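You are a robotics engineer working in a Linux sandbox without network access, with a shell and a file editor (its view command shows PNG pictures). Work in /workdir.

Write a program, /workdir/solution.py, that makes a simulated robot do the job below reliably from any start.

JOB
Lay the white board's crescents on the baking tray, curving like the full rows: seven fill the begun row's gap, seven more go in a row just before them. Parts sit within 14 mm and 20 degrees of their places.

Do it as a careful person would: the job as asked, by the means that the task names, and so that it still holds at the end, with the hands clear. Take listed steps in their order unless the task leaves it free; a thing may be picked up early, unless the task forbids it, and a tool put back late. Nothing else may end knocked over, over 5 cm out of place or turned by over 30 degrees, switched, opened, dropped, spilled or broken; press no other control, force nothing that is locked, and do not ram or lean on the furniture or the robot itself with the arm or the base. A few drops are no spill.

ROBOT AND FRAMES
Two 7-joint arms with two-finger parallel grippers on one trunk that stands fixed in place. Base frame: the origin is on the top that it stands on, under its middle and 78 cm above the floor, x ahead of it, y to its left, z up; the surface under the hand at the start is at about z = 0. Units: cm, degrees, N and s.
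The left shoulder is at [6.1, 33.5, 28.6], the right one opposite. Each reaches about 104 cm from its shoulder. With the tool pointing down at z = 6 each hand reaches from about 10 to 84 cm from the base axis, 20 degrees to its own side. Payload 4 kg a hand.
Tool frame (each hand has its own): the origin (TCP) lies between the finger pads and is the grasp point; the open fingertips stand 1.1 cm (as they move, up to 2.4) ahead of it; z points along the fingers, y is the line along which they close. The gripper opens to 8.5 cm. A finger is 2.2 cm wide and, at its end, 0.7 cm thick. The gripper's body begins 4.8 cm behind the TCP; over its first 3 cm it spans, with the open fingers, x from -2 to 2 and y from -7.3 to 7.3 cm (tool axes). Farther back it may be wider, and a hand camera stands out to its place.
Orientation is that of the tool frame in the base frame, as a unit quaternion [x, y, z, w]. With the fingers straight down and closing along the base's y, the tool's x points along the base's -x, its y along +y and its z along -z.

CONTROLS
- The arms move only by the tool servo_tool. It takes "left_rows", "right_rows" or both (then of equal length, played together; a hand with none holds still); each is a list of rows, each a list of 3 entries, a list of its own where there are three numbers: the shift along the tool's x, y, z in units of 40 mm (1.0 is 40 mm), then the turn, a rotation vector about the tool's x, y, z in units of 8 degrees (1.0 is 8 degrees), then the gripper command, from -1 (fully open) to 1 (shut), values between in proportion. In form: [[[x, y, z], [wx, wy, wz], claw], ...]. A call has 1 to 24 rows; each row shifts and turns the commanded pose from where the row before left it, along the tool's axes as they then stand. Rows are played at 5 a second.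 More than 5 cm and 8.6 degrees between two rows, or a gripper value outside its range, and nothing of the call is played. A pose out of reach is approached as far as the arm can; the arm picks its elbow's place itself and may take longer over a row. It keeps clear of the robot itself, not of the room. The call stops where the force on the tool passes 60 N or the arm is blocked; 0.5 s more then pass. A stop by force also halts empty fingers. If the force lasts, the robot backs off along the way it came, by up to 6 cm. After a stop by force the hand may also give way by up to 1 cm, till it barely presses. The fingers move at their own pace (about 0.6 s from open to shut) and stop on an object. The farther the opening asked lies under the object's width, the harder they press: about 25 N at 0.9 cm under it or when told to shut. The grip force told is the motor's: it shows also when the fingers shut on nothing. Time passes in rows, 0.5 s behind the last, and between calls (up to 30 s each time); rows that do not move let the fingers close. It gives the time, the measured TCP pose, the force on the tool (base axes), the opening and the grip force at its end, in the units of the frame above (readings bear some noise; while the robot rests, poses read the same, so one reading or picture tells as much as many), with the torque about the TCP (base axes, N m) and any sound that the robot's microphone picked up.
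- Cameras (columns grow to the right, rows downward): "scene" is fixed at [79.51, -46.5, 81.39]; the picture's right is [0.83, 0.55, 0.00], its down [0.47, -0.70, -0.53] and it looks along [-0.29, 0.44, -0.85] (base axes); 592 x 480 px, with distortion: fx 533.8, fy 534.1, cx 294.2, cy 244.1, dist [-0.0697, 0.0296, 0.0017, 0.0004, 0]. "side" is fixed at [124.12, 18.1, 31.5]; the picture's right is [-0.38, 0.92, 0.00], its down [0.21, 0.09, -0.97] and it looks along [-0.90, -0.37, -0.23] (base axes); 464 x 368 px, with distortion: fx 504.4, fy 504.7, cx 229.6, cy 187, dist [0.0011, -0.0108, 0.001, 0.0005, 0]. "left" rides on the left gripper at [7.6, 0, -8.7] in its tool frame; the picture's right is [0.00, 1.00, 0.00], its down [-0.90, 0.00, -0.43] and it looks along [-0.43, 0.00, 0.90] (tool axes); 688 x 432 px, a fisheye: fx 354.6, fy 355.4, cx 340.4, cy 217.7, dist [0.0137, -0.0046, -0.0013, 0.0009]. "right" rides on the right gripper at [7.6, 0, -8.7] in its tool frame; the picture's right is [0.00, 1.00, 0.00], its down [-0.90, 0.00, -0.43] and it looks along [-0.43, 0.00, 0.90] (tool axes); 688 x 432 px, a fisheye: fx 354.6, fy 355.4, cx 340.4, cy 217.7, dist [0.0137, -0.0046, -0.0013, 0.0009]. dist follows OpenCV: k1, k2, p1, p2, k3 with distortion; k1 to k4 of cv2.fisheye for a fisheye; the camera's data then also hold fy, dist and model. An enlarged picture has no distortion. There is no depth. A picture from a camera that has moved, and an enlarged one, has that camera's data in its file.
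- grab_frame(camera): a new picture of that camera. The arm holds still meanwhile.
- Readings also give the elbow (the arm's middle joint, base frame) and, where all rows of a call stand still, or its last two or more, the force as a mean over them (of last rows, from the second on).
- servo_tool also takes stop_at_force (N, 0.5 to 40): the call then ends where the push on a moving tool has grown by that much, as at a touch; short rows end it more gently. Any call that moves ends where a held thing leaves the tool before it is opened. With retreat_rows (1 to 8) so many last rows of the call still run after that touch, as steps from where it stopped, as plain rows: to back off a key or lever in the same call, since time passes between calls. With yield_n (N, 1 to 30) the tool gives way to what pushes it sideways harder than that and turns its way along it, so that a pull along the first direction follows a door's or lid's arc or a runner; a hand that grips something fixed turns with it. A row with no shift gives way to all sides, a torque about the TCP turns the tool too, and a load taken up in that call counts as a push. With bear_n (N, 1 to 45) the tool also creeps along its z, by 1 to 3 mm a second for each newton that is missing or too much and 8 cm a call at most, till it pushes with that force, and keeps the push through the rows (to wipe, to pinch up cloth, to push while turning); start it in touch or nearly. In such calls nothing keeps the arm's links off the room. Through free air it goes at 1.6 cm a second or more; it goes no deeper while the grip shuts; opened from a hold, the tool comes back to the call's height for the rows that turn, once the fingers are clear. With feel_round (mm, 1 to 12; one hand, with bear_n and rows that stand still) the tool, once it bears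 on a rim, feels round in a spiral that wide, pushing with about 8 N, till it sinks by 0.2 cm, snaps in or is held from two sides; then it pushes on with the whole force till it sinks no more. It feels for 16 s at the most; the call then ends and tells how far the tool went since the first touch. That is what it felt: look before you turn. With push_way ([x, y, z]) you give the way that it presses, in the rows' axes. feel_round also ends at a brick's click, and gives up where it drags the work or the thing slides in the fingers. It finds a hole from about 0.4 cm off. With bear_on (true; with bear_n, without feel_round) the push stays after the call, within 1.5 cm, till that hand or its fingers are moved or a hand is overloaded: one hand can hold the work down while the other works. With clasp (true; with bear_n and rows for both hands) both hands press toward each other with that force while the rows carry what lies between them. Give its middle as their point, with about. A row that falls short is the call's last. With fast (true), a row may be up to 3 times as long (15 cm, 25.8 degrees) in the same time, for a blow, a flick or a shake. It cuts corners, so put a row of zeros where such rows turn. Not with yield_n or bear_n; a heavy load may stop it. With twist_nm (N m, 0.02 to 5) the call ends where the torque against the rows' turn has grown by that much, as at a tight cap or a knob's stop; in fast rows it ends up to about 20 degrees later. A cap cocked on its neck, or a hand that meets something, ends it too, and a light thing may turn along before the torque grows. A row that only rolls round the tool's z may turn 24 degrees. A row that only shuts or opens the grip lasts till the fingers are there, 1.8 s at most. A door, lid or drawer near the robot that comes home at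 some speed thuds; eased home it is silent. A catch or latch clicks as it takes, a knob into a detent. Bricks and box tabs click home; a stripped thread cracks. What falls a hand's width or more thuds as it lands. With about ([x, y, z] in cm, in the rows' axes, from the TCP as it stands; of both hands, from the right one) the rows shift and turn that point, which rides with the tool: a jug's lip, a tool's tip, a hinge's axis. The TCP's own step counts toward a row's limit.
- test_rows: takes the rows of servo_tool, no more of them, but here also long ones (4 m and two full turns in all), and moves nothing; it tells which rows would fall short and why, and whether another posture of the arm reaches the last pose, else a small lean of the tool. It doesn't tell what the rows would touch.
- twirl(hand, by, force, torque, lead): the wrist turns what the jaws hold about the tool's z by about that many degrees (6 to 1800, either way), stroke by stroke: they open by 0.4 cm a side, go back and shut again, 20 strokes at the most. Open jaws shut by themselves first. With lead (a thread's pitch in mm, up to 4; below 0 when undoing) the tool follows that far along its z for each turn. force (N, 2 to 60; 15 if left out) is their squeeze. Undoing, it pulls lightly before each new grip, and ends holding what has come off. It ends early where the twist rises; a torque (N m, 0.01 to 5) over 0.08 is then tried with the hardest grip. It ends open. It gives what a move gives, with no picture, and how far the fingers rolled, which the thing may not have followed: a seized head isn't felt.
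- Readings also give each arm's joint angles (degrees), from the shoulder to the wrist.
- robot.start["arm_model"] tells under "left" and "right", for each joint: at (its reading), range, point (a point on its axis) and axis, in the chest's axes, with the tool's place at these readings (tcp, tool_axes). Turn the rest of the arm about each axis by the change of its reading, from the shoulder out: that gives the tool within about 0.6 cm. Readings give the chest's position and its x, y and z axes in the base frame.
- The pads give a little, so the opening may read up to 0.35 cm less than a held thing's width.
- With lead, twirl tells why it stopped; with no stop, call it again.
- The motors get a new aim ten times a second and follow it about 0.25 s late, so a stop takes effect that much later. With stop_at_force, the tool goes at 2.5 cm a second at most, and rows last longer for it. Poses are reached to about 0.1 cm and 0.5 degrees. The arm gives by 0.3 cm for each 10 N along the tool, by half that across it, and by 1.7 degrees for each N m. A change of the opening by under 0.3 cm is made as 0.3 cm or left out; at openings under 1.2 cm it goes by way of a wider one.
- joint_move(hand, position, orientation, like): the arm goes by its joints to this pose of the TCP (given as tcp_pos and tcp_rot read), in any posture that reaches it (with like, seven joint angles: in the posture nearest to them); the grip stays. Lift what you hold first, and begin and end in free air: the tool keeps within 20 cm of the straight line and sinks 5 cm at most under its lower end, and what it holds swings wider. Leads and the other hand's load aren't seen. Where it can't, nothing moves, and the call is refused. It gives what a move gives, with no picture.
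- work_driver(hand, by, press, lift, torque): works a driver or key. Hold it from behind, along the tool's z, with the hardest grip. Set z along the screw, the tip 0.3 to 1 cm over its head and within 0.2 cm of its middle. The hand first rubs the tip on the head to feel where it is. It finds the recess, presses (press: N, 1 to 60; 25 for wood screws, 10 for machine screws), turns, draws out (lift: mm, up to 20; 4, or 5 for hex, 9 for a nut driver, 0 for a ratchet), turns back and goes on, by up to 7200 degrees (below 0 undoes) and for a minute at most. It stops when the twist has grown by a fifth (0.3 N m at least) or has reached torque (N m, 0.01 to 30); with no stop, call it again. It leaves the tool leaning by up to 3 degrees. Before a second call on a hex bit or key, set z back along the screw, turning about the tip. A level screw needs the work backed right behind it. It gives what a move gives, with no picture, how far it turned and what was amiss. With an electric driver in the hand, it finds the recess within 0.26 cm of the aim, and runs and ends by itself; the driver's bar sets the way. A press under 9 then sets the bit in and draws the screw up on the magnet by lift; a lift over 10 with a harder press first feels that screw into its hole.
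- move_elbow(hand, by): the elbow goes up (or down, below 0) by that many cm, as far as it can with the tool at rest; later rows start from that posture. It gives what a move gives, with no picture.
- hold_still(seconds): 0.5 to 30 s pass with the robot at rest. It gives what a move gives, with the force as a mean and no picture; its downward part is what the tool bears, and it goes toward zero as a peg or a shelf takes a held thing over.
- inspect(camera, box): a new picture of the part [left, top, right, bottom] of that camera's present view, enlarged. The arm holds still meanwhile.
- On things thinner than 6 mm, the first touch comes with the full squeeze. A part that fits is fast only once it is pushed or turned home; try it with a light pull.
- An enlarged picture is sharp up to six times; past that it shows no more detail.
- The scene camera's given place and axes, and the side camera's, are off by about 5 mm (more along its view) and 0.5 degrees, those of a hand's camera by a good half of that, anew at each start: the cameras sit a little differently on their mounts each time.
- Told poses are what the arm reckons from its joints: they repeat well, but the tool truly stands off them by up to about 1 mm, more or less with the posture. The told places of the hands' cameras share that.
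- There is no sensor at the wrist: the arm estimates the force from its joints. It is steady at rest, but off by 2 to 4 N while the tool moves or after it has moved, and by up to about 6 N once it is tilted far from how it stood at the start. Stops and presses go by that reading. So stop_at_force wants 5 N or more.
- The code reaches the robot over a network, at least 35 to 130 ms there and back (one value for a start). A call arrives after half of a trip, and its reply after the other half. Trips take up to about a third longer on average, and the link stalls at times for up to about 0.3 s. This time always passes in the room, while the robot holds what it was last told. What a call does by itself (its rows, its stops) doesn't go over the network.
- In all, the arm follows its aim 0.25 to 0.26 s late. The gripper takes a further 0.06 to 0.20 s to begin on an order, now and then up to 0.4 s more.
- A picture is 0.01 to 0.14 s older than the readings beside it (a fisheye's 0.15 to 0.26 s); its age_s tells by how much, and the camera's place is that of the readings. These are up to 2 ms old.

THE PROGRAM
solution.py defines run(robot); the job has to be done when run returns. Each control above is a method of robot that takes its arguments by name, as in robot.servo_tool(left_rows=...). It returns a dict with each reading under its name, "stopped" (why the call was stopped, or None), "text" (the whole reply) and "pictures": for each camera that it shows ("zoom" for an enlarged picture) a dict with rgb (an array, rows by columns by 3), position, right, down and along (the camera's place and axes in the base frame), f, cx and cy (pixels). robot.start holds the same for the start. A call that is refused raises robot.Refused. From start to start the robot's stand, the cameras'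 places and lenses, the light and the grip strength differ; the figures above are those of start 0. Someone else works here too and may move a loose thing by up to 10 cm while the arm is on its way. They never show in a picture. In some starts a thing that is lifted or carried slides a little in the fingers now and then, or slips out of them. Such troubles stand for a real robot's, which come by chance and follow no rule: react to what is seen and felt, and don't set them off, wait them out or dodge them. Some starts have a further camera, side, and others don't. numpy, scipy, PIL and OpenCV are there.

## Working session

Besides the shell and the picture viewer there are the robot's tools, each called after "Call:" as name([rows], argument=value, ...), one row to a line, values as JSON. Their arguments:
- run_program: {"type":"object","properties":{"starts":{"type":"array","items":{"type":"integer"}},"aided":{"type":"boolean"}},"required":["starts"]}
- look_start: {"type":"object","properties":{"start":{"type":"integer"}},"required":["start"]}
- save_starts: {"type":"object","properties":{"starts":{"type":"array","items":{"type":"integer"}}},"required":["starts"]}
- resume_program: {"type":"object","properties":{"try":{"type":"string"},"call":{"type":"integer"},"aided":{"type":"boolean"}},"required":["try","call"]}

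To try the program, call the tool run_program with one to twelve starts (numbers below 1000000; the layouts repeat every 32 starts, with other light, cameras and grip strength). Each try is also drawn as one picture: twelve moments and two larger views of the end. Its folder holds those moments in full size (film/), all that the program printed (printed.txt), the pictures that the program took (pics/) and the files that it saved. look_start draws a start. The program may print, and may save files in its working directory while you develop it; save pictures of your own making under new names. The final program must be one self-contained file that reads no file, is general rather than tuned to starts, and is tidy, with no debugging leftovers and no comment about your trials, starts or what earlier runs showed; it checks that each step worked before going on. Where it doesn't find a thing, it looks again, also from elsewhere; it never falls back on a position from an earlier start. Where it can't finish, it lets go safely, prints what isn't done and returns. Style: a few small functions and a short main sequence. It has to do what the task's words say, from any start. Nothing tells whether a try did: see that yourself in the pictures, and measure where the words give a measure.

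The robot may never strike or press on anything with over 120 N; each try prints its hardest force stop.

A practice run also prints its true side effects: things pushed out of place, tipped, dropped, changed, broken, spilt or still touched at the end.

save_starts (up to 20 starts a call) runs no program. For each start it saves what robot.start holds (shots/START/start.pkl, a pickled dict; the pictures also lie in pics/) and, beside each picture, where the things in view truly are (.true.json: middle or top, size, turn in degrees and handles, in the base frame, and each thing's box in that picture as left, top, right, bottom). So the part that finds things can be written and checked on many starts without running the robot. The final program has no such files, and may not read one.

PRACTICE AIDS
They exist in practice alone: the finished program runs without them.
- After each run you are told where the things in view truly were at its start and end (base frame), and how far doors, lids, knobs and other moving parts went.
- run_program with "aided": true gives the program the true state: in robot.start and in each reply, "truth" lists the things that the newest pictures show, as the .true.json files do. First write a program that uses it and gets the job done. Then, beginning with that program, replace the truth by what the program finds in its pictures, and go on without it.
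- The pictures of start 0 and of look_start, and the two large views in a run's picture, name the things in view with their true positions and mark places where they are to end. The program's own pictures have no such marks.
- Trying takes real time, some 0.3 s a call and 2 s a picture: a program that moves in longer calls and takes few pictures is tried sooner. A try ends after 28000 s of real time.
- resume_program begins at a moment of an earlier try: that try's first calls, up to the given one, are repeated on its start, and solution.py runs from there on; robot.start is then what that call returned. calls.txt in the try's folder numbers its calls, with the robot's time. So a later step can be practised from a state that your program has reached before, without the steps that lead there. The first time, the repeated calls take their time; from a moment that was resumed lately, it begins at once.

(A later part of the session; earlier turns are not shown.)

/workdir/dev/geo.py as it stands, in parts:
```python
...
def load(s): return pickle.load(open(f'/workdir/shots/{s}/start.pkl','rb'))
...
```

```bash
cd /workdir && cat dev/main.py
```

```text
"""Lay the board's crescents into the begun row's gap and into a row before it.

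A crescent or a place is an array [x, y, z, heading]: its middle in the base frame (cm) and the
bearing (degrees) in which its belly points. All looking is done with the hand cameras.
"""
import cv2
import numpy as np
from scipy.optimize import least_squares, linear_sum_assignment
from scipy.sparse.csgraph import connected_components
from scipy.spatial.distance import cdist
from scipy.spatial.transform import Rotation

PER_ROW = 7
ROW_PITCH = 3.3                  # leaves room for a finger between two rows
ON_TRAY, ON_BOARD = 0.9, 1.4     # height of a lying crescent's middle
HALF_HEIGHT = 0.6

# A crescent's body is a chain of balls along an arc.
_ALONG = np.linspace(-1, 1, 21)
SPINE = np.c_[1.37 * np.cos(1.35 * _ALONG) - 1.2, 1.37 * np.sin(1.35 * _ALONG)]
GIRTH = 0.79 - 0.56 * _ALONG ** 2

TIP = 2.36                       # fingertips ahead of the TCP, jaws nearly shut
WRIST = 33.3                     # wrist behind the fingertips
REACH = 72.0                     # greatest distance from shoulder to wrist that is used
FINGER_WIDTH, FINGER_THICKNESS, WIDEST = 2.2, 0.7, 8.5
CAMERA_OUT = 7.6
PICK_GAP, HELD_GAP, RELEASE_GAP = 2.8, 1.85, 2.3
LOOK_Z, CARRY_Z, SURVEY_Z = 7.0, 3.2, 25.0   # heights of the fingertips
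PIXEL = 0.08                     # grain of the top views


class Trouble(Exception):
    """A step did not go as planned."""


# ---------------------------------------------------------------- geometry

def unit(angle):
    return np.array([np.cos(np.radians(angle)), np.sin(np.radians(angle))])


def bearing(vector):
    return np.degrees(np.arctan2(vector[1], vector[0]))


def wrap(angle):
    return (angle + 180) % 360 - 180


def axes_of(heading):
    return np.array([unit(heading), unit(heading + 90)])


def apart(these, those):
    """Level distances between two lists of things."""
    return cdist(np.atleast_2d(these)[:, :2], np.atleast_2d(those)[:, :2])


def spine(crescent):
    flat = crescent[:2] + SPINE @ axes_of(crescent[3])
    return np.c_[flat, np.full(len(flat), crescent[2])]


def clearance(points, crescent):
    """Level distance of each point from a crescent's outline, below 0 inside it."""
    return (apart(points, spine(crescent)) - GIRTH).min(1)


def distinct(crescents):
    """The crescents without those that repeat an earlier one."""
    repeats = np.tril(apart(crescents, crescents) < 1.2, -1).any(1)
    return crescents[~repeats]


# ---------------------------------------------------------------- seeing

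def square(half):
    n = int(half / PIXEL)
    return np.moveaxis(np.mgrid[-n:n + 1, -n:n + 1], 0, -1) * PIXEL


def stencil(heading):
    """A filter that answers 1 to a crescent of this heading with bare ground round it."""
    grid = square(2.6)
    away = clearance(grid.reshape(-1, 2), np.array([0, 0, 0, heading])).reshape(grid.shape[:2])
    body, ring = away < -0.08, (away > 0.18) & (away < 0.5)
    return (body / body.sum() - ring / ring.sum()).astype(np.float32)


HEADINGS = np.arange(0, 360, 15)
STENCILS = [stencil(heading) for heading in HEADINGS]


def dough_map(rgb):
    """Above 0.5 where the picture has the colour of dough, whatever the light."""
    rgb = cv2.GaussianBlur(rgb.astype(np.float32), (0, 0), 0.7)
    top, low = rgb.max(-1), rgb.min(-1)
    neutral = rgb[(low > 0.65 * top) & (top > 60) & (top < 240)]
    if len(neutral):
        cast = np.median(neutral, axis=0)
        rgb *= cast.mean() / cast
    warm = rgb[..., :2].mean(-1)
    yellow = warm - rgb[..., 2]
    sure = yellow * (yellow > 0.45 * (warm + 12))
    peak = cv2.dilate(sure, np.ones((5, 5)))
    return np.where(peak > 0, np.maximum(yellow / (peak + 1e-3), 0.55 * (yellow > 0.55 * (warm + 12))), 0).astype(np.float32)


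class View:
    """A hand camera's picture; mount (shift and turn) corrects the camera's told place."""

    def __init__(self, picture, mount=np.zeros(6)):
        self.picture = picture
        self.told_axes = np.array([picture[key] for key in ("right", "down", "along")]).T
        self.eye, self.axes = self.camera(mount)
        self.dough = dough_map(picture["rgb"])

    def camera(self, mount):
        return (self.picture["position"] + self.told_axes @ mount[:3],
                self.told_axes @ Rotation.from_rotvec(mount[3:]).as_matrix())

    def pixels(self, points):
        lens = self.picture
        x, y, z = np.moveaxis((points - self.eye) @ self.axes, -1, 0)
        radius = np.hypot(x, y) + 1e-9
        angle = np.arctan2(radius, z)
        scale = angle * np.polyval([*lens["dist"][::-1], 1], angle ** 2) / radius
        return np.stack([lens["cx"] + lens["f"] * scale * x, lens["cy"] + lens["fy"] * scale * y], -1)

    def top_view(self, middle, half):
        """A level grid of points round middle, and which of them look like dough."""
        grid = square(half)
        points = np.dstack([grid, np.zeros(grid.shape[:2])]) + middle[:3]
        seen = cv2.remap(self.dough, self.pixels(points).astype(np.float32), None, cv2.INTER_LINEAR)
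        return points, (seen > 0.5).astype(np.uint8)

    def crescents(self, middle, half, least=0.8):
        """The crescents round middle, taken to lie at its height, the best match first."""
        points, dough = self.top_view(middle, half + 2.6)
        scores = np.array([cv2.filter2D(dough, cv2.CV_32F, kernel) for kernel in STENCILS])
        best = scores.max(0)
        peaks = (best > least) & (best == cv2.dilate(best, np.ones((25, 25))))
        peaks &= np.abs(points - middle[:3]).max(-1) < half
        rim = cv2.morphologyEx(dough, cv2.MORPH_GRADIENT, np.ones((2, 2))) > 0
        outline = points[rim] - [PIXEL / 2, PIXEL / 2, 0]
        guesses = np.c_[points[peaks], HEADINGS[scores[:, peaks].argmax(0)]][np.argsort(-best[peaks])]
        return np.reshape([self.fit(guess, outline) for guess in distinct(guesses)], (-1, 4))

    def fit(self, guess, outline):
        """Shift and turn a guessed crescent until the sight lines of its outline graze it."""
        outline = outline[apart(outline, guess)[:, 0] < 3]
        rays = outline[clearance(outline, guess) < 0.7] - self.eye
        rays /= np.linalg.norm(rays, axis=1, keepdims=True)

        def misses(change):
            balls = spine(guess + [change[0], change[1], 0, change[2]]) - self.eye
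            miss = np.sqrt(np.abs((balls ** 2).sum(1) - (rays @ balls.T) ** 2)) - GIRTH
            return np.r_[miss.min(1) - change[3], change[3]]

        change = least_squares(misses, np.zeros(4), loss="cauchy", f_scale=0.1, x_scale=[1, 1, 50, 1], max_nfev=15).x
        return guess + [change[0], change[1], 0, change[2]]


def fit_mount(views, middle):
    """The camera mount with which several views agree on where the tray's crescents lie."""
    sightings = [view.crescents(middle, 12) for view in views]
    pairs = []
    for a in range(len(views)):
        for b in range(a):
            i, j = np.nonzero(apart(sightings[a], sightings[b]) < 1.4)
            pairs.append(((views[a], sightings[a][i]), (views[b], sightings[b][j])))
    if sum(len(first[1]) for first, _ in pairs) < 15:
        raise Trouble("too few crescents in sight to calibrate the camera")

    def spots(view, crescents, mount):
        eye, axes = view.camera(mount)
        rays = (crescents[:, :3] - view.eye) @ view.axes @ axes.T
        return (eye + rays * (middle[2] - eye[2]) / rays[:, 2:])[:, :2].ravel()

    def misses(mount):
        errors = [spots(*first, mount) - spots(*second, mount) for first, second in pairs]
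        return np.concatenate(errors + [0.15 * mount[:3], 10 * mount[3:]])

    result = least_squares(misses, np.zeros(6), loss="soft_l1", f_scale=0.05)
    if np.median(np.abs(result.fun)) > 0.1:
        raise Trouble("the calibration views disagree")
    return result.x


def triangulate(views, sightings):
    """The crescent that was sighted in two views, with its height."""
    rays = [sighting[:3] - view.eye for view, sighting in zip(views, sightings)]
    scales = np.linalg.lstsq(np.c_[rays[0], -rays[1]], views[1].eye - views[0].eye, rcond=None)[0]
    z = views[1].eye[2] + scales[1] * rays[1][2]
    level = min((ON_TRAY, ON_BOARD), key=lambda height: abs(height - z))
    if z < ON_BOARD + 0.3:
        z = level
    return np.r_[views[1].eye + rays[1] * (z - views[1].eye[2]) / rays[1][2], sightings[1][3]]


class Tray:
    """The rows on the tray and the places to be filled, worked out from the crescents in sight."""

    def __init__(self, crescents):
        if len(crescents) < 20:
            raise Trouble("the rows on the tray are not in sight")
        groups = connected_components(apart(crescents, crescents) < 4.7)[1]
        self.rows = rows = crescents[groups == np.bincount(groups).argmax()]
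        alike = np.abs(wrap(rows[:, 3, None] - rows[:, 3])) < 25
        usual = alike[alike.sum(1).argmax()]
        heading = bearing(unit(rows[usual, 3]).sum(1))
        ahead, across = axes_of(heading) @ rows[:, :2].T
        covered = ((np.abs(across - across[:, None]) < 1.9) & (ahead > ahead[:, None])).any(1)
        front = np.median(ahead[~covered])
        begun = np.flatnonzero(np.abs(ahead - front - 2.9) < 1.4)
        begun = begun[np.argsort(across[begun])]
        if len(begun) < 2 or abs(np.diff(across[begun]).max() / (PER_ROW + 1) - 3.85) > 0.3:
            raise Trouble("the begun row's gap is not in sight")
        widest = np.diff(across[begun]).argmax()
        right, left = rows[begun[widest:widest + 2], :2]
        self.heading = bearing(left - right) - 90
        self.middle = (left + right) / 2
        self.half_width = np.linalg.norm(left - right) / 2 + 4
        gap = np.linspace(left, right, PER_ROW + 2)[1:-1]
        spots = np.r_[gap + 0.15 * unit(self.heading), (gap + (0.15 + ROW_PITCH) * unit(self.heading))[::-1]]
        self.places = np.c_[spots, np.tile([ON_TRAY, self.heading], (len(spots), 1))]

    def point(self, ahead, across, z):
        """The base-frame point so far from the gap's middle."""
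        return np.r_[self.middle + [ahead, across] @ axes_of(self.heading), z]

    def offsets(self, things):
        """How far things lie ahead of the gap's middle, and to its left."""
        return axes_of(self.heading) @ (things[..., :2] - self.middle).T


# ---------------------------------------------------------------- moving

class Hand:
    """One arm, steered by the point between its fingertips and the yaw of the downward tool."""

    def __init__(self, robot, side):
        self.robot, self.side = robot, side
        self.sign = 1 if side == "left" else -1
        self.shoulder = np.add(robot.start["chest position"], robot.start["arm_model"][side]["point"][1])
        self.reply = robot.start
        self.mount = None
        self.gap = WIDEST
        self.at_work = False
        self.anchor()

    def read(self, name):
        return np.array(self.reply[f"{self.side}_{name}"])

    def anchor(self):
        """Take the measured pose as the commanded one."""
        self.position, self.rotation = self.read("tcp_pos"), Rotation.from_quat(self.read("tcp_rot"))
        self.tip = self.position + self.rotation.apply([0, 0, TIP])
        self.yaw = bearing(self.rotation.apply([-1, 0, 0]))

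    def twist(self, tip, yaw):
        """The wrist's turn from 0 to 360 degrees; it cannot pass the ends."""
        return (yaw - bearing(tip[:2] - self.shoulder[:2])) % 360

    def lean(self, tip):
        """By how many degrees the tool has to point outward to reach this point."""
        leans = np.arange(0, 45, 0.1)
        out, up = np.linalg.norm(tip[:2] - self.shoulder[:2]), tip[2] - self.shoulder[2]
        span = np.hypot(out - WRIST * np.sin(np.radians(leans)), up + WRIST * np.cos(np.radians(leans)))
        return leans[np.argmax(span <= max(REACH, span.min()))]

    def pose(self, tip, yaw):
        hinge = np.r_[unit(bearing(tip[:2] - self.shoulder[:2]) - 90), 0]
        rotation = (Rotation.from_rotvec(hinge * self.lean(tip), degrees=True)
                    * Rotation.from_euler("yz", [180, yaw], degrees=True))
        return tip - rotation.apply([0, 0, TIP]), rotation

    def claw(self):
        return float(1 - 2 * self.gap / WIDEST)

    def rows_to(self, tip, yaw, count):
        position, rotation, rows = self.position, self.rotation, []
        twists = np.linspace(self.twist(self.tip, self.yaw), self.twist(tip, yaw), count + 1)
        for point, twist in zip(np.linspace(self.tip, tip, count + 1)[1:], twists[1:]):
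            goal, turned = self.pose(point, twist + bearing(point[:2] - self.shoulder[:2]))
            shift, turn = rotation.inv().apply(goal - position), (rotation.inv() * turned).as_rotvec(degrees=True)
            rows.append([(shift / 4).tolist(), (turn / 8).tolist(), self.claw()])
            position, rotation = goal, turned
        return rows

    def play(self, rows, **options):
        for first in range(0, len(rows), 24):
            self.reply = self.robot.servo_tool(**{f"{self.side}_rows": rows[first:first + 24]}, **options)
            if self.reply["stopped"]:
                self.anchor()
                raise Trouble(self.reply["stopped"])

    def still(self):
        return [[[0, 0, 0], [0, 0, 0], self.claw()]]

    def move(self, tip, yaw, step=4.0, **options):
        """Go straight to a pose, by step cm a row at most, and check the arrival."""
        tip = np.array(tip[:3], float)
        count = int(max(np.linalg.norm(tip - self.tip) / step,
                        abs(self.twist(tip, yaw) - self.twist(self.tip, self.yaw)) / 8)) + 1
        while max(np.linalg.norm(part) for row in self.rows_to(tip, yaw, count) for part in row[:2]) > 1.05:
            count += 1 + count // 8
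        self.play(self.rows_to(tip, yaw, count) + self.still(), **options)
        self.tip, self.yaw = tip, yaw
        self.position, self.rotation = self.pose(tip, yaw)
        shift = self.read("tcp_pos") - self.position
        turn = (self.rotation.inv() * Rotation.from_quat(self.read("tcp_rot"))).as_rotvec()
        if np.linalg.norm(shift) > 0.5 or np.linalg.norm(turn) > 0.05:
            self.anchor()
            raise Trouble(f"the {self.side} hand fell short of its pose")
        self.position = self.position + 0.3 * shift
        self.rotation = self.rotation * Rotation.from_rotvec(0.3 * turn)

    def rise(self, z, step=4.0):
        if self.tip[2] < z:
            self.move([*self.tip[:2], z], self.yaw, step)

    def swing(self, tip, yaw):
        """Go through high, free air by the joints, ending with the elbow up."""
        position, rotation = self.pose(tip, yaw)
        azimuth = bearing(tip[:2] - self.shoulder[:2])
        like = [-self.sign * azimuth, 30, 0, 75, 0, 75, -self.sign * (self.twist(tip, yaw) - 180)]
        self.reply = self.robot.joint_move(hand=self.side, position=position.tolist(),
                                           orientation=rotation.as_quat().tolist(), like=[float(q) for q in like])
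        self.anchor()

    def park(self):
        self.rise(SURVEY_Z)
        self.swing(np.array([38.0, self.sign * 48, 33]), 90)
        self.at_work = False

    def grip(self, gap):
        self.gap = gap
        self.play(self.still() * 2)

    def holding(self):
        return self.read("gripper_force") > 1.0

    def look(self):
        picture = self.robot.grab_frame(camera=self.side)["pictures"][self.side]
        return View(picture) if self.mount is None else View(picture, self.mount)


def call_in(hand, hands, tray):
    """Let this hand alone work over the tray, with its camera calibrated."""
    for other in hands:
        if other is not hand and other.at_work:
            other.park()
    if not hand.at_work:
        hand.rise(SURVEY_Z)
        hand.swing(tray.point(0, 0, SURVEY_Z + 3), tray.heading + 90)
        hand.at_work = True
    if hand.mount is None:
        views = []
        for turn, ahead, z in ((150, -7, 14), (90, -5, 7), (45, -3, 7), (135, -5, 5)):
            hand.move(tray.point(ahead, 0, z), tray.heading + turn)
            views.append(hand.look())
        hand.mount = fit_mount(views, tray.point(-5, -4, ON_TRAY))


# ---------------------------------------------------------------- the job

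def find_tray(robot, hands):
    """A first, rough fix on the rows."""
    seen = np.zeros((0, 4))
    views = [View(robot.start["pictures"][hand.side]) for hand in hands]
    for view in views:
        seen = distinct(np.r_[seen, view.crescents(np.r_[view.eye[:2] + [12, 0], ON_TRAY], 36)])
    return Tray(seen)


def survey(hand, tray):
    """All crescents on the tray and the board, each from the view that has it most nearly below."""
    hand.rise(LOOK_Z)
    found, slants = [], []
    for across in (-8, 8):
        hand.move(tray.point(11, across, SURVEY_Z), tray.heading + 90)
        view = hand.look()
        seen = view.crescents(tray.point(11, 0, ON_TRAY), 26, least=0.7)
        found.append(seen)
        slants.append(apart(seen, view.eye[:2] + 7 * unit(tray.heading + 90))[:, 0])
    return distinct(np.concatenate(found)[np.argsort(np.concatenate(slants))])


def take_stock(tray, crescents):
    """The crescents still to be laid, and the places still to be filled."""
    ahead, across = tray.offsets(crescents)
    crescents = crescents[(ahead > -1.6) & (np.abs(across) < tray.half_width)]
    crescents = crescents[apart(crescents, tray.rows).min(1) > 0.8]
    sits = (apart(crescents, tray.places) < 0.7) & (np.abs(wrap(crescents[:, 3, None] - tray.places[:, 3])) < 12)
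    return crescents[~sits.any(1)], tray.places[~sits.any(0)]


def choose_grip(hands, tray, crescent, place):
    """The hand, and its yaw against the crescent's heading, that suit both the pick and the place."""
    def cost(option):
        hand, turn = option
        total = 4 * (not hand.at_work) + 3 * (turn < 0)
        for spot in (crescent, place):
            twist = hand.twist(spot, spot[3] + turn)
            camera = spot[:2] - CAMERA_OUT * unit(spot[3] + turn)
            total += 2 * hand.lean(spot) + 10 * max(0, abs(twist - 180) - 162)
            total += 20 * max(0, abs(tray.offsets(camera)[1]) - tray.half_width + 1)
        return total

    return min(((hand, turn) for hand in hands for turn in (90, -90)), key=cost)


def locate(hand, crescent, yaw):
    """Look at a crescent from beside it and from above it."""
    aside = unit(yaw + 90) * 5.5 * np.sign(unit(yaw + 90) @ (hand.shoulder[:2] - crescent[:2]))
    views, sightings = [], []
    for offset in (aside, 0):
        hand.move([*(crescent[:2] + offset), LOOK_Z], yaw)
        views.append(hand.look())
        seen = views[-1].crescents(np.r_[crescent[:2], ON_BOARD], 1.5, least=0.6)
        if not len(seen) or abs(wrap(seen[0, 3] - crescent[3])) > 25:
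            raise Trouble("a crescent is no longer where it was")
        crescent = seen[0]
        sightings.append(crescent)
    return triangulate(views, sightings)


def tip_height(hand, crescent, yaw):
    """The height of the fingertips at which their lowest corner just clears the ground."""
    up = np.abs(hand.pose(crescent[:3], yaw)[1].as_matrix()[2])
    return crescent[2] - HALF_HEIGHT + 0.17 + up[0] * FINGER_WIDTH / 2 + up[1] * (PICK_GAP / 2 + 0.35)


def pick(hand, crescent, turn):
    """Take a crescent across its belly, no harder than soft dough bears; give its middle's height over the tips."""
    yaw = crescent[3] + turn
    z = tip_height(hand, crescent, yaw)
    hand.move([*crescent[:2], crescent[2] + 1.6], yaw)
    hand.move([*crescent[:2], z], yaw, step=0.6)
    for gap in (2.0, 1.68, 1.36):
        hand.grip(gap)
        if hand.read("gripper_force") > 1.3:
            break
    hand.rise(CARRY_Z, step=1.0)
    if not hand.holding():
        raise Trouble("the grip missed")
    return crescent[2] - z


def lay(hand, place, turn, rise):
    """Carry the held crescent to its place, see how it sits in the fingers, and set it down."""
    yaw = place[3] + turn
    hand.move([*(place[:2] + 3.5 * unit(place[3])), CARRY_Z], yaw, step=3.0)
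    view = hand.look()
    held = view.crescents(hand.tip + [0, 0, rise], 1.3, least=0.5)
    if not hand.holding() or not len(held):
        raise Trouble("the crescent has slipped out")
    offset, slew = held[0, :2] - hand.tip[:2], wrap(held[0, 3] - place[3])
    print("   in hand", np.round(axes_of(place[3]) @ offset, 2), round(slew, 1))
    spot = place[:2] - unit(yaw) * (offset @ unit(yaw))
    yaw -= np.clip(slew, -10, 10)
    hand.move([*spot, 2.2], yaw)
    hand.move([*spot, place[2] - rise + 0.05 + max(0, rise - 0.4)], yaw, step=0.6)
    hand.grip(RELEASE_GAP)
    hand.rise(2.4, step=0.7)


def transfer(hands, tray, crescent, place):
    hand, turn = choose_grip(hands, tray, crescent, place)
    call_in(hand, hands, tray)
    hand.rise(LOOK_Z)
    hand.gap = PICK_GAP
    crescent = locate(hand, crescent, crescent[3] + turn)
    print(hand.side, turn, np.round(crescent, 2), "->", np.round(place, 2), "lean", hand.lean(crescent))
    rise = pick(hand, crescent, turn)
    lay(hand, place, turn, rise)
    hand.rise(LOOK_Z)
    laid = hand.look().crescents(place, 1.5, least=0.6)
    if not len(laid) or apart(laid[0], place)[0, 0] > 0.7 or abs(wrap(laid[0, 3] - place[3])) > 12:
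        raise Trouble("a crescent does not sit in its place")
    print("   laid", np.round(laid[0] - place, 2))


def fill(hands, tray, loose, empty):
    """Fill the empty places in their order."""
    for first in (True, False):
        row = np.array([place for place in empty if (tray.offsets(place)[0] < ROW_PITCH / 2) == first])
        if not len(row) or not len(loose):
            continue
        cost = apart(row, loose) ** 2 + 60 * tray.offsets(loose)[0]
        places, crescents = linear_sum_assignment(cost)
        for i, j in zip(places, crescents):
            transfer(hands, tray, loose[j], row[i])
        loose = np.delete(loose, crescents, axis=0)


def run(robot):
    hands = [Hand(robot, "left"), Hand(robot, "right")]
    tray = find_tray(robot, hands)
    hand = min(hands, key=lambda hand: np.linalg.norm(hand.shoulder[:2] - tray.middle))
    for other in hands:
        other.at_work = other is not hand
    call_in(hand, hands, tray)
    crescents = survey(hand, tray)
    tray = Tray(crescents)
    for _ in range(6):
        loose, empty = take_stock(tray, crescents)
        print(len(loose), "loose,", len(empty), "empty")
        if not len(loose) or not len(empty):
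            break
        try:
            fill(hands, tray, loose, empty)
        except Trouble as trouble:
            print("trouble:", trouble)
        hand = next(hand for hand in hands if hand.at_work)
        hand.gap = PICK_GAP
        crescents = survey(hand, tray)
```

```bash
cd /workdir && cat dev/log.py && cat dev/geo.py && cat dev/t_rough.py && ls runs && ls dev
```

```text
# ======== development logging only ========
import pickle as _pk
_run = run
class _Log:
    def __init__(s, r):
        s._r = r; s.start = r.start; s.Refused = r.Refused; s.n = 0; s.f = open('log.txt', 'w'); s.prev = {}
    def __getattr__(s, name):
        def call(**kw):
            s.n += 1
            r = getattr(s._r, name)(**kw)
            h = 'left' if ('left_rows' in kw or kw.get('hand') == 'left' or kw.get('camera') == 'left') else 'right'
            if h + '_tcp_pos' in r and name != 'grab_frame':
                print(s.n, name, h, len(kw.get(h + '_rows', [])), 't', r['time_s'], r[h + '_tcp_pos'], 'F', r[h + '_contact_force'], 'gap', r[h + '_finger_gap'], 'gf', r[h + '_gripper_force'], 'q', np.round(r[h + '_joint angles']).astype(int).tolist(), 'ez', r[h + '_elbow'][2], r['stopped'] or '', [l for l in r['text'].split('\n') if 'sound' in l or 'hear' in l] or '', file=s.f)
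            else:
                t = [tuple(x['centre']) + (x['yaw'], x['tilt']) for x in r.get('truth') or [] if x['name'] == 'shaped crescent']
                print(s.n, name, h, 'new truth:', [x for x in t if x not in s.prev], file=s.f)
                s.prev.update({x: 1 for x in t})
            s.f.flush()
            return r
        return call
def run(robot):
    lg = _Log(robot)
    import builtins
    def p(*a):
        builtins.print('[%d]' % lg.n, *a); builtins.print('   >>', *a, file=lg.f)
    globals()['print'] = lambda *a, **k: builtins.print(*a, **k) if k else p(*a)
    fm = fit_mount
    def fm2(*a):
        m = fm(*a); print('mount', np.round(m[:3], 2), np.round(np.degrees(m[3:]), 2)); return m
    globals()['fit_mount'] = fm2
    _run(lg)
import pickle, numpy as np, cv2, json
def project(p, P):
    d=np.asarray(P,float)-np.asarray(p['position'])
    x=d@np.asarray(p['right']);y=d@np.asarray(p['down']);z=d@np.asarray(p['along'])
    k=p.get('dist');m=p.get('model')
    if m=='fisheye':
        r=np.hypot(x,y)+1e-9;t=np.arctan2(r,z);t2=t*t
        s=t*(1+t2*(k[0]+t2*(k[1]+t2*(k[2]+t2*k[3]))))/r
        a,b=x*s,y*s
    else:
        z=np.maximum(z,1e-3);a,b=x/z,y/z
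        if k is not None:
            r2=a*a+b*b;g=1+r2*(k[0]+r2*(k[1]+r2*k[4]))
            a,b=a*g+2*k[2]*a*b+k[3]*(r2+2*a*a),b*g+k[2]*(r2+2*b*b)+2*k[3]*a*b
    return np.stack([p['cx']+p['f']*a,p['cy']+p.get('fy',p['f'])*b],-1)
def top(p,x0,x1,y0,y1,z,res):
    xs=np.arange(x0,x1,res);ys=np.arange(y0,y1,res)
    X,Y=np.meshgrid(xs,ys,indexing='ij')
    uv=project(p,np.stack([X,Y,np.full_like(X,z)],-1)).astype(np.float32)
    return cv2.remap(p['rgb'],uv[...,0],uv[...,1],cv2.INTER_CUBIC)
def load(s): return pickle.load(open(f'/workdir/shots/{s}/start.pkl','rb'))
def loadpic(path):
    p=json.load(open(path+'.json'));p['rgb']=cv2.imread(path+'.png')[...,::-1].copy();return p
import sys,time;sys.path.insert(0,'dev')
from geo import load,json
from main import *
class R: pass
for s in range(32):
    r=R();r.start=load(s);t=time.time()
    hands=[Hand(r,'left'),Hand(r,'right')]
    try:
        tray=find_tray(r,hands)
        tr=json.load(open(f'shots/{s}/pics/000_scene.true.json'))['things']
        c=np.array([x['centre']+[x['yaw']] for x in tr if x['name']=='shaped crescent'])
        print(s,len(tray.rows),tray.middle.round(2),round(tray.heading,1),round(tray.half_width,2),np.round(tray.offsets(c[:,:2].mean(0)),2),round(wrap(c[0,3]-tray.heading),1),round(time.time()-t,1))
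    except Trouble as e: print(s,e)
002_start1
004_start21
005_start0
006_start0
007_start0
008_start0
009_start0
fitshape.py
geo.py
lib0.py
log.py
main.py
sheet.py
sheet_right0.png
sheet_right1.png
sheet_scene0.png
sheet_scene1.png
t.png
t_cal.py
t_rough.py
tv.py
vision.py
```

View /workdir/start0/pics/000_scene.png

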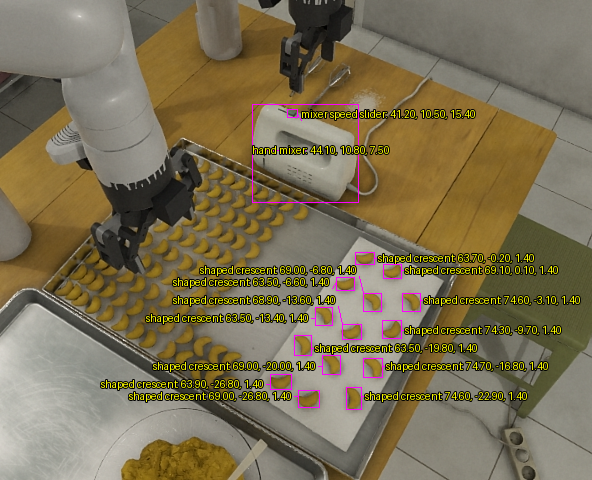

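```bash
cd /workdir && cut -c1-230 runs/009_start0/log.txt | tail -90; ls runs/008_start0 runs/008_start0/film; diff dev/main.py solution.py | head -120
```

```text
runs/008_start0:
calls.txt
film
film.png
log.txt
pics
printed.txt
solution.py

runs/008_start0/film:
00_0s.png
01_32s.png
02_51s.png
03_75s.png
04_97s.png
05_116s.png
06_146s.png
07_176s.png
08_222s.png
09_279s.png
10_328s.png
11_394s.png
519a520,550
> def run(robot):
>     np.set_printoptions(precision=2,suppress=True,linewidth=150)
>     h=Hand(robot,'right');h.mount=np.r_[.14,-.23,-.59,np.radians([-.07,.22,-.12])]
>     h.swing(np.array([55,-15,28.]),90);h.gap=2.8
>     c=np.array([63.5,-19.8,1.4,54])
>     for d,y in (([-5,0,0],0),([0,-5,0],0),([0,0,6],0),([-10,5,0],-50)):
>         h.move(np.r_[c[:2],7]+d,144+y)
>         h.move([*c[:2],7],144)
>         print('moved',h.read('tcp_pos'),h.read('tcp_rot'),h.reply['time_s'])
>         for k in range(3):
>             v=h.look();s=v.crescents(c,1.5,.6)
>             print('  ',v.picture['position'],np.round(v.picture['along'],4).tolist(),s[0])
>             robot.hold_still(seconds=0.5)
>     for c in ([63.5,-19.8,1.4,54],[74.6,-3.1,1.4,59.6],[74.3,-9.7,1.4,-15.4]):
>         c=np.array(c);yaw=c[3]+90
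>         h.rise(7);h.gap=2.8
>         h.move([*c[:2],7],yaw);h.play(h.still()*2)
>         c=h.look().crescents(c,1.5,.6)[0];print(c,h.lean(c))
>         h.move([*c[:2],2.3],yaw)
>         try: h.move([*c[:2],-0.2],yaw,step=0.25,stop_at_force=5)
>         except Trouble as e: print(e)
>         print(h.tip,h.read('contact_force'),h.reply['time_s'])
>         h.move(h.tip+[0,0,.15],yaw)
>         print(h.read('tcp_pos'),h.read('contact_force'),h.reply['time_s'])
>         for g in (2.0,1.68):
>             h.grip(g);print(g,h.read('finger_gap'),h.read('gripper_force'),h.read('contact_force'),h.read('tcp_pos'))
>         z=h.tip[2]
>         h.rise(3,1);print(h.read('finger_gap'),h.read('gripper_force'))
>         print([ (x['centre'],x['yaw'],x['tilt']) for x in robot.grab_frame(camera='right')['truth'] if x['name']=='shaped crescent' and x['centre'][2]>1.6])
>         h.move([*h.tip[:2],z+.05],yaw,step=.6);h.grip(2.3)
>     h.rise(7)cut: runs/009_start0/log.txt: No such file or directory
```

```bash
cd /workdir && cat runs/008_start0/printed.txt | cut -c1-200 | head -100
```

```text
[11] mount [ 0.16 -0.24 -0.29] [ 0.02  0.34 -0.82]
[16] 15 loose, 14 empty
[20] right 90 [ 6.3940e+01 -2.3000e-01  9.0000e-01  3.1753e+02] -> [49.18 -2.02  0.9   1.55] lean 0.0
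[27]    in hand [-0.07 -0.25] -3.4
[33]    laid [0.1  0.05 0.   2.34]
[37] right 90 [ 63.74  -6.58   0.9  317.74] -> [49.28 -5.89  0.9   1.55] lean 0.0
[42] trouble: the grip missed
[47] 14 loose, 13 empty
[51] right 90 [69.46 -7.05  1.4  66.04] -> [49.28 -5.89  0.9   1.55] lean 0.0
[58]    in hand [ 0.06 -0.05] 1.0
[64]    laid [-0.05 -0.    0.    1.71]
[68] right -90 [ 64.67 -10.68   0.9  304.71] -> [49.39 -9.76  0.9   1.55] lean 0.0
[71] trouble: stopped in row 2 (right hand): the held thing left the tool; the commanded pose is now the measured one
[76] 13 loose, 12 empty
[80] right -90 [ 64.94 -10.57   1.4  307.82] -> [49.39 -9.76  0.9   1.55] lean 0.0
[87]    in hand [ 0.03 -0.02] 0.8
[93]    laid [-0.02 -0.05  0.    0.11]
[97] right 90 [ 63.88 -13.61   1.4   65.91] -> [ 49.49 -13.63   0.9    1.55] lean 0.0
[104]    in hand [ 0.01 -0.07] 1.0
[110]    laid [-0.07  0.1   0.    1.79]
[114] right 90 [ 63.57 -19.76   0.9   53.89] -> [ 49.6  -17.5    0.9    1.55] lean 0.0
[120] trouble: the crescent has slipped out
[125] 11 loose, 10 empty
[130] right 90 [ 57.75 -16.93   0.9  215.07] -> [ 49.6  -17.5    0.9    1.55] lean 0.0
[135] trouble: the grip missed
[141] 11 loose, 10 empty
[145] right 90 [ 55.04 -19.74   0.9   79.07] -> [ 49.6  -17.5    0.9    1.55] lean 0.0
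[152]    in hand [ 0.02 -0.1 ] 0.1
[158]    laid [-0.07  0.    0.    1.51]
[162] right 90 [ 69.3  -20.19   1.4   58.62] -> [ 49.7  -21.37   0.9    1.55] lean 0.0
[169]    in hand [-0.03 -0.02] 1.0
[175]    laid [0.02 0.08 0.   1.4 ]
[179] right -90 [ 64.21 -27.16   1.4  314.67] -> [ 49.81 -25.24   0.9    1.55] lean 0.0
[186]    in hand [-0.03 -0.32] -13.4
[192]    laid [-0.    0.25  0.   10.  ]
[196] right -90 [ 69.32 -27.19   1.4  321.75] -> [ 53.11 -25.15   0.9    1.55] lean 0.0
[203]    in hand [-0.08 -0.09] 2.8
[209]    laid [ 0.09  0.08  0.   -3.23]
[213] right 90 [ 74.75 -23.03   0.9   36.96] -> [ 53.   -21.28   0.9    1.55] lean 0.0
[220]    in hand [-0.05 -0.44] -4.9
[226]    laid [0.13 0.06 0.   2.31]
[230] right 90 [ 75.35 -16.74   0.9   61.9 ] -> [ 52.9  -17.41   0.9    1.55] lean 0.0
[237]    in hand [-0.02 -0.03] 1.4
[243]    laid [ 0.06 -0.    0.    0.33]
[247] right 90 [ 69.55 -13.86   1.4  328.83] -> [ 52.79 -13.54   0.9    1.55] lean 0.0
[254]    in hand [-0.   -0.09] 1.3
[260]    laid [0.06 0.06 0.   0.24]
[264] right 90 [ 75.13  -9.53   0.9  345.27] -> [52.69 -9.67  0.9   1.55] lean 2.9000000000000004
[271]    in hand [-0.09 -0.48] -6.2
[277]    laid [-0.03  0.    0.    1.44]
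[281] right 90 [75.36 -3.01  0.9  61.27] -> [52.58 -5.8   0.9   1.55] lean 7.4
[288]    in hand [ 0.  -0.2] -2.3
[294]    laid [0.07 0.   0.   0.51]
[298] right 90 [ 7.0170e+01 -7.0000e-02  9.0000e-01  3.2933e+02] -> [52.48 -1.94  0.9   1.55] lean 1.5
[305]    in hand [-0.07 -0.6 ] -6.4
[311]    laid [0.1  0.11 0.   1.49]
[315] 1 loose, 0 empty
```

```bash
cd /workdir && sed -n '/^277 /,/^315 /p' runs/008_start0/log.txt | cut -c1-200; cat runs/009_start0/printed.txt | tail -28 | cut -c1-200
python3 - <<'E'
import json,numpy as np
zs=set()
for s in range(32):
    tr=json.load(open(f'shots/{s}/pics/000_scene.true.json'))['things']
    zs|={(x['name'],x['centre'][2],tuple(x.get('size',[]))) for x in tr}
print(sorted(zs))
E
```

```text
277 grab_frame right new truth: [(52.5, -9.6, 0.9, 87.0, 0)]
   >>    laid [-0.03  0.    0.    1.44]
278 servo_tool right 9 t 354.4 [72.4, -7.71, 9.21] F [0.8, 0.4, -1.9] gap 2.81 gf 0.1 q [20, 70, -2, 26, 1, 84, -50] ez 43.29  
279 grab_frame right new truth: []
280 servo_tool right 3 t 355.7 [75.15, -3.36, 9.27] F [0.7, -0.7, -1.2] gap 2.81 gf 0.1 q [23, 69, -2, 27, 1, 75, -52] ez 43.4  
281 grab_frame right new truth: []
   >> right 90 [75.36 -3.01  0.9  61.27] -> [52.58 -5.8   0.9   1.55] lean 7.4
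282 servo_tool right 3 t 357.0 [75.0, -3.18, 4.79] F [1.2, 0.1, -0.8] gap 2.81 gf 0.1 q [23, 72, -1, 28, 1, 72, -52] ez 41.31  
283 servo_tool right 4 t 358.4 [75.12, -3.1, 3.39] F [-1.0, -0.4, 3.0] gap 2.81 gf 0.9 q [23, 74, -1, 26, 1, 72, -52] ez 39.91  
284 servo_tool right 2 t 359.5 [75.13, -3.17, 3.38] F [-1.3, -0.6, 2.6] gap 2.03 gf 1.2 q [23, 74, -1, 26, 1, 72, -52] ez 39.9  
285 servo_tool right 2 t 360.5 [75.11, -3.26, 3.37] F [-1.8, -1.6, 2.4] gap 1.84 gf 4.3 q [23, 74, -1, 26, 1, 72, -52] ez 39.9  
286 servo_tool right 4 t 361.9 [75.1, -3.22, 5.48] F [0.4, -0.9, -1.2] gap 1.84 gf 3.4 q [23, 73, -1, 26, 1, 73, -52] ez 41.09  
287 servo_tool right 10 t 364.4 [56.06, -5.72, 5.54] F [0.7, 0.1, -1.6] gap 1.8 gf 2.9 q [33, 50, 8, 78, -8, 53, -112] ez 55.6  
288 grab_frame right new truth: [(49.2, -5.8, 0.9, 87.0, 0), (56.0, -5.9, 3.5, 85.0, 6)]
   >>    in hand [ 0.  -0.2] -2.3
289 servo_tool right 2 t 365.5 [52.58, -5.63, 4.59] F [0.1, 0.5, -1.6] gap 1.8 gf 3.5 q [35, 48, 8, 86, -8, 48, -111] ez 56.88  
290 servo_tool right 4 t 366.9 [52.58, -5.65, 3.05] F [0.2, 0.5, -1.8] gap 1.8 gf 3.0 q [35, 49, 8, 86, -8, 46, -110] ez 56.1  
291 servo_tool right 2 t 368.0 [52.58, -5.65, 3.06] F [0.7, 0.3, -1.7] gap 2.29 gf 0.0 q [35, 49, 8, 86, -8, 45, -110] ez 56.2  
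292 servo_tool right 4 t 369.4 [52.6, -5.62, 4.76] F [0.4, 0.0, -1.2] gap 2.29 gf 0.1 q [35, 47, 8, 86, -8, 47, -110] ez 57.11  
293 servo_tool right 3 t 370.6 [52.55, -5.57, 9.31] F [0.0, 0.3, -1.3] gap 2.29 gf 0.1 q [35, 43, 9, 84, -7, 53, -111] ez 59.12  
294 grab_frame right new truth: [(52.5, -5.7, 0.9, 86.0, 0)]
   >>    laid [0.07 0.   0.   0.51]
295 servo_tool right 6 t 372.6 [64.94, 3.12, 9.32] F [0.9, 0.0, -1.7] gap 2.81 gf 0.0 q [36, 66, 18, 36, -17, 80, -148] ez 45.81  
296 grab_frame right new truth: []
297 servo_tool right 3 t 373.9 [69.82, -0.16, 9.36] F [1.2, 0.4, -1.7] gap 2.81 gf 0.0 q [31, 69, 18, 27, -17, 83, -145] ez 43.2  
298 grab_frame right new truth: []
   >> right 90 [ 7.0170e+01 -7.0000e-02  9.0000e-01  3.2933e+02] -> [52.48 -1.94  0.9   1.55] lean 1.5
299 servo_tool right 3 t 375.2 [70.13, -0.08, 4.83] F [0.0, -0.2, -1.6] gap 2.81 gf 0.2 q [31, 72, 17, 28, -17, 79, -143] ez 41.1  
300 servo_tool right 5 t 376.8 [70.13, -0.07, 3.17] F [-0.4, -0.2, 4.1] gap 2.81 gf 0.9 q [30, 74, 17, 27, -17, 78, -143] ez 39.9  
301 servo_tool right 2 t 377.9 [70.06, 0.07, 3.21] F [-2.0, 0.8, 5.2] gap 2.09 gf 1.0 q [30, 74, 17, 27, -17, 79, -143] ez 39.81  
302 servo_tool right 2 t 378.9 [70.08, 0.08, 3.23] F [-1.9, 1.4, 4.9] gap 1.8 gf 2.3 q [30, 74, 17, 27, -17, 79, -143] ez 39.7  
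303 servo_tool right 4 t 380.3 [70.09, -0.09, 5.41] F [0.5, 1.0, -1.5] gap 1.8 gf 2.2 q [31, 72, 17, 27, -17, 80, -144] ez 41.19  
304 servo_tool right 6 t 382.0 [55.93, -1.88, 5.44] F [0.9, 1.5, -1.3] gap 1.8 gf 2.1 q [36, 52, 9, 74, -9, 55, -114] ez 54.5  
305 grab_frame right new truth: [(55.8, -2.3, 3.6, 80.0, 1)]
   >>    in hand [-0.07 -0.6 ] -6.4
306 servo_tool right 2 t 383.1 [52.46, -1.3, 4.52] F [1.3, 0.8, -0.8] gap 1.8 gf 1.8 q [38, 50, 8, 81, -8, 50, -111] ez 55.69  
307 servo_tool right 4 t 384.5 [52.41, -1.3, 2.92] F [-1.2, 0.1, -2.4] gap 1.8 gf 2.6 q [38, 51, 8, 81, -8, 48, -110] ez 54.9  
308 servo_tool right 2 t 385.6 [52.41, -1.3, 2.92] F [-1.1, 0.2, -2.4] gap 2.36 gf 0.0 q [38, 51, 8, 81, -8, 48, -110] ez 54.9  
309 servo_tool right 4 t 387.0 [52.51, -1.37, 4.74] F [0.5, -0.1, -1.6] gap 2.36 gf 0.1 q [38, 50, 8, 80, -8, 50, -110] ez 55.78  
310 servo_tool right 3 t 388.1 [52.46, -1.38, 9.42] F [0.5, 0.4, -0.9] gap 2.36 gf 0.2 q [39, 46, 9, 79, -7, 56, -111] ez 57.9  
311 grab_frame right new truth: [(52.4, -1.8, 0.9, 87.0, 0)]
   >>    laid [0.1  0.11 0.   1.49]
312 servo_tool right 9 t 390.6 [60.62, -21.28, 27.44] F [0.4, 0.4, -1.5] gap 2.75 gf 0.0 q [18, 36, 13, 62, -7, 82, -95] ez 62.59  
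313 grab_frame right new truth: []
314 servo_tool right 5 t 393.4 [60.15, -5.24, 27.32] F [0.0, 0.6, -0.5] gap 2.75 gf 0.0 q [32, 44, 12, 47, -8, 90, -111] ez 58.62  
315 grab_frame right new truth: []
moved [ 63.53 -19.86   9.35] [ 0.95 -0.31 -0.   -0.  ] 36.4
   [ 69.82 -24.42  18.01] [-0.3498, 0.2571, -0.9009] [ 63.61 -19.68   1.4   53.43]
   [ 69.8  -24.41  18.02] [-0.3492, 0.2574, -0.901] [ 63.6  -19.67   1.4   53.41]
   [ 69.8  -24.41  18.01] [-0.3494, 0.2574, -0.901] [ 63.61 -19.67   1.4   53.41]
[ 63.6  -19.67   1.4   53.76] 0.0
stopped in row 8 (right hand): the force on the tool changed by as much as was asked; the commanded pose now lies on the row's line, as far along as the tool got
[ 63.63 -19.66   0.77] [0.  0.1 0.7] 45.3
[ 63.62 -19.65   3.24] [-0.1 -0.3 -0.4] 46.3
2.0 2.0 0.1 [-0.3 -0.2 -0.4] [ 63.62 -19.65   3.23]
1.68 1.84 2.7 [-0.2 -0.5 -0.3] [ 63.62 -19.65   3.24]
1.84 2.9
[([63.6, -19.7, 3.6], 140.0, 0)]
[74.61 -3.03  1.4  59.29] 6.2
stopped in row 9 (right hand): the force on the tool changed by as much as was asked; the commanded pose now lies on the row's line, as far along as the tool got
[74.62 -3.03  1.  ] [ 0.4 -0.6  0.4] 60.1
[74.41 -3.12  3.44] [ 0.1 -0.5 -1.1] 61.1
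2.0 2.0 0.0 [-0.3 -0.3 -0.4] [74.41 -3.14  3.53]
1.68 1.76 1.1 [0.2 0.9 1.4] [74.46 -3.13  3.65]
1.67 0.1
[]
[ 74.45  -9.79   1.4  343.99] 1.8
stopped in row 10 (right hand): the force on the tool changed by as much as was asked; the commanded pose now lies on the row's line, as far along as the tool got
[74.46 -9.78  0.85] [ 0.2  0.1 -0.1] 75.5
[74.41 -9.82  3.3 ] [ 0.4  1.  -0.7] 76.4
2.0 2.03 0.0 [ 0.4  1.  -0.7] [74.41 -9.82  3.29]
1.68 1.84 2.0 [ 0.4  1.  -0.6] [74.41 -9.83  3.3 ]
1.84 2.3
[([74.3, -9.7, 3.5], 70.0, 1)]
[('dough crescent', 0.8, ()), ('dough crescent', 0.9, ()), ('dough lump', 2.3, ()), ('hand mixer', 7.5, (8.6, 22.4, 15.0)), ('mixer speed slider', 15.4, ()), ('shaped crescent', 1.4, (3.3, 2.3, 1.2))]
```

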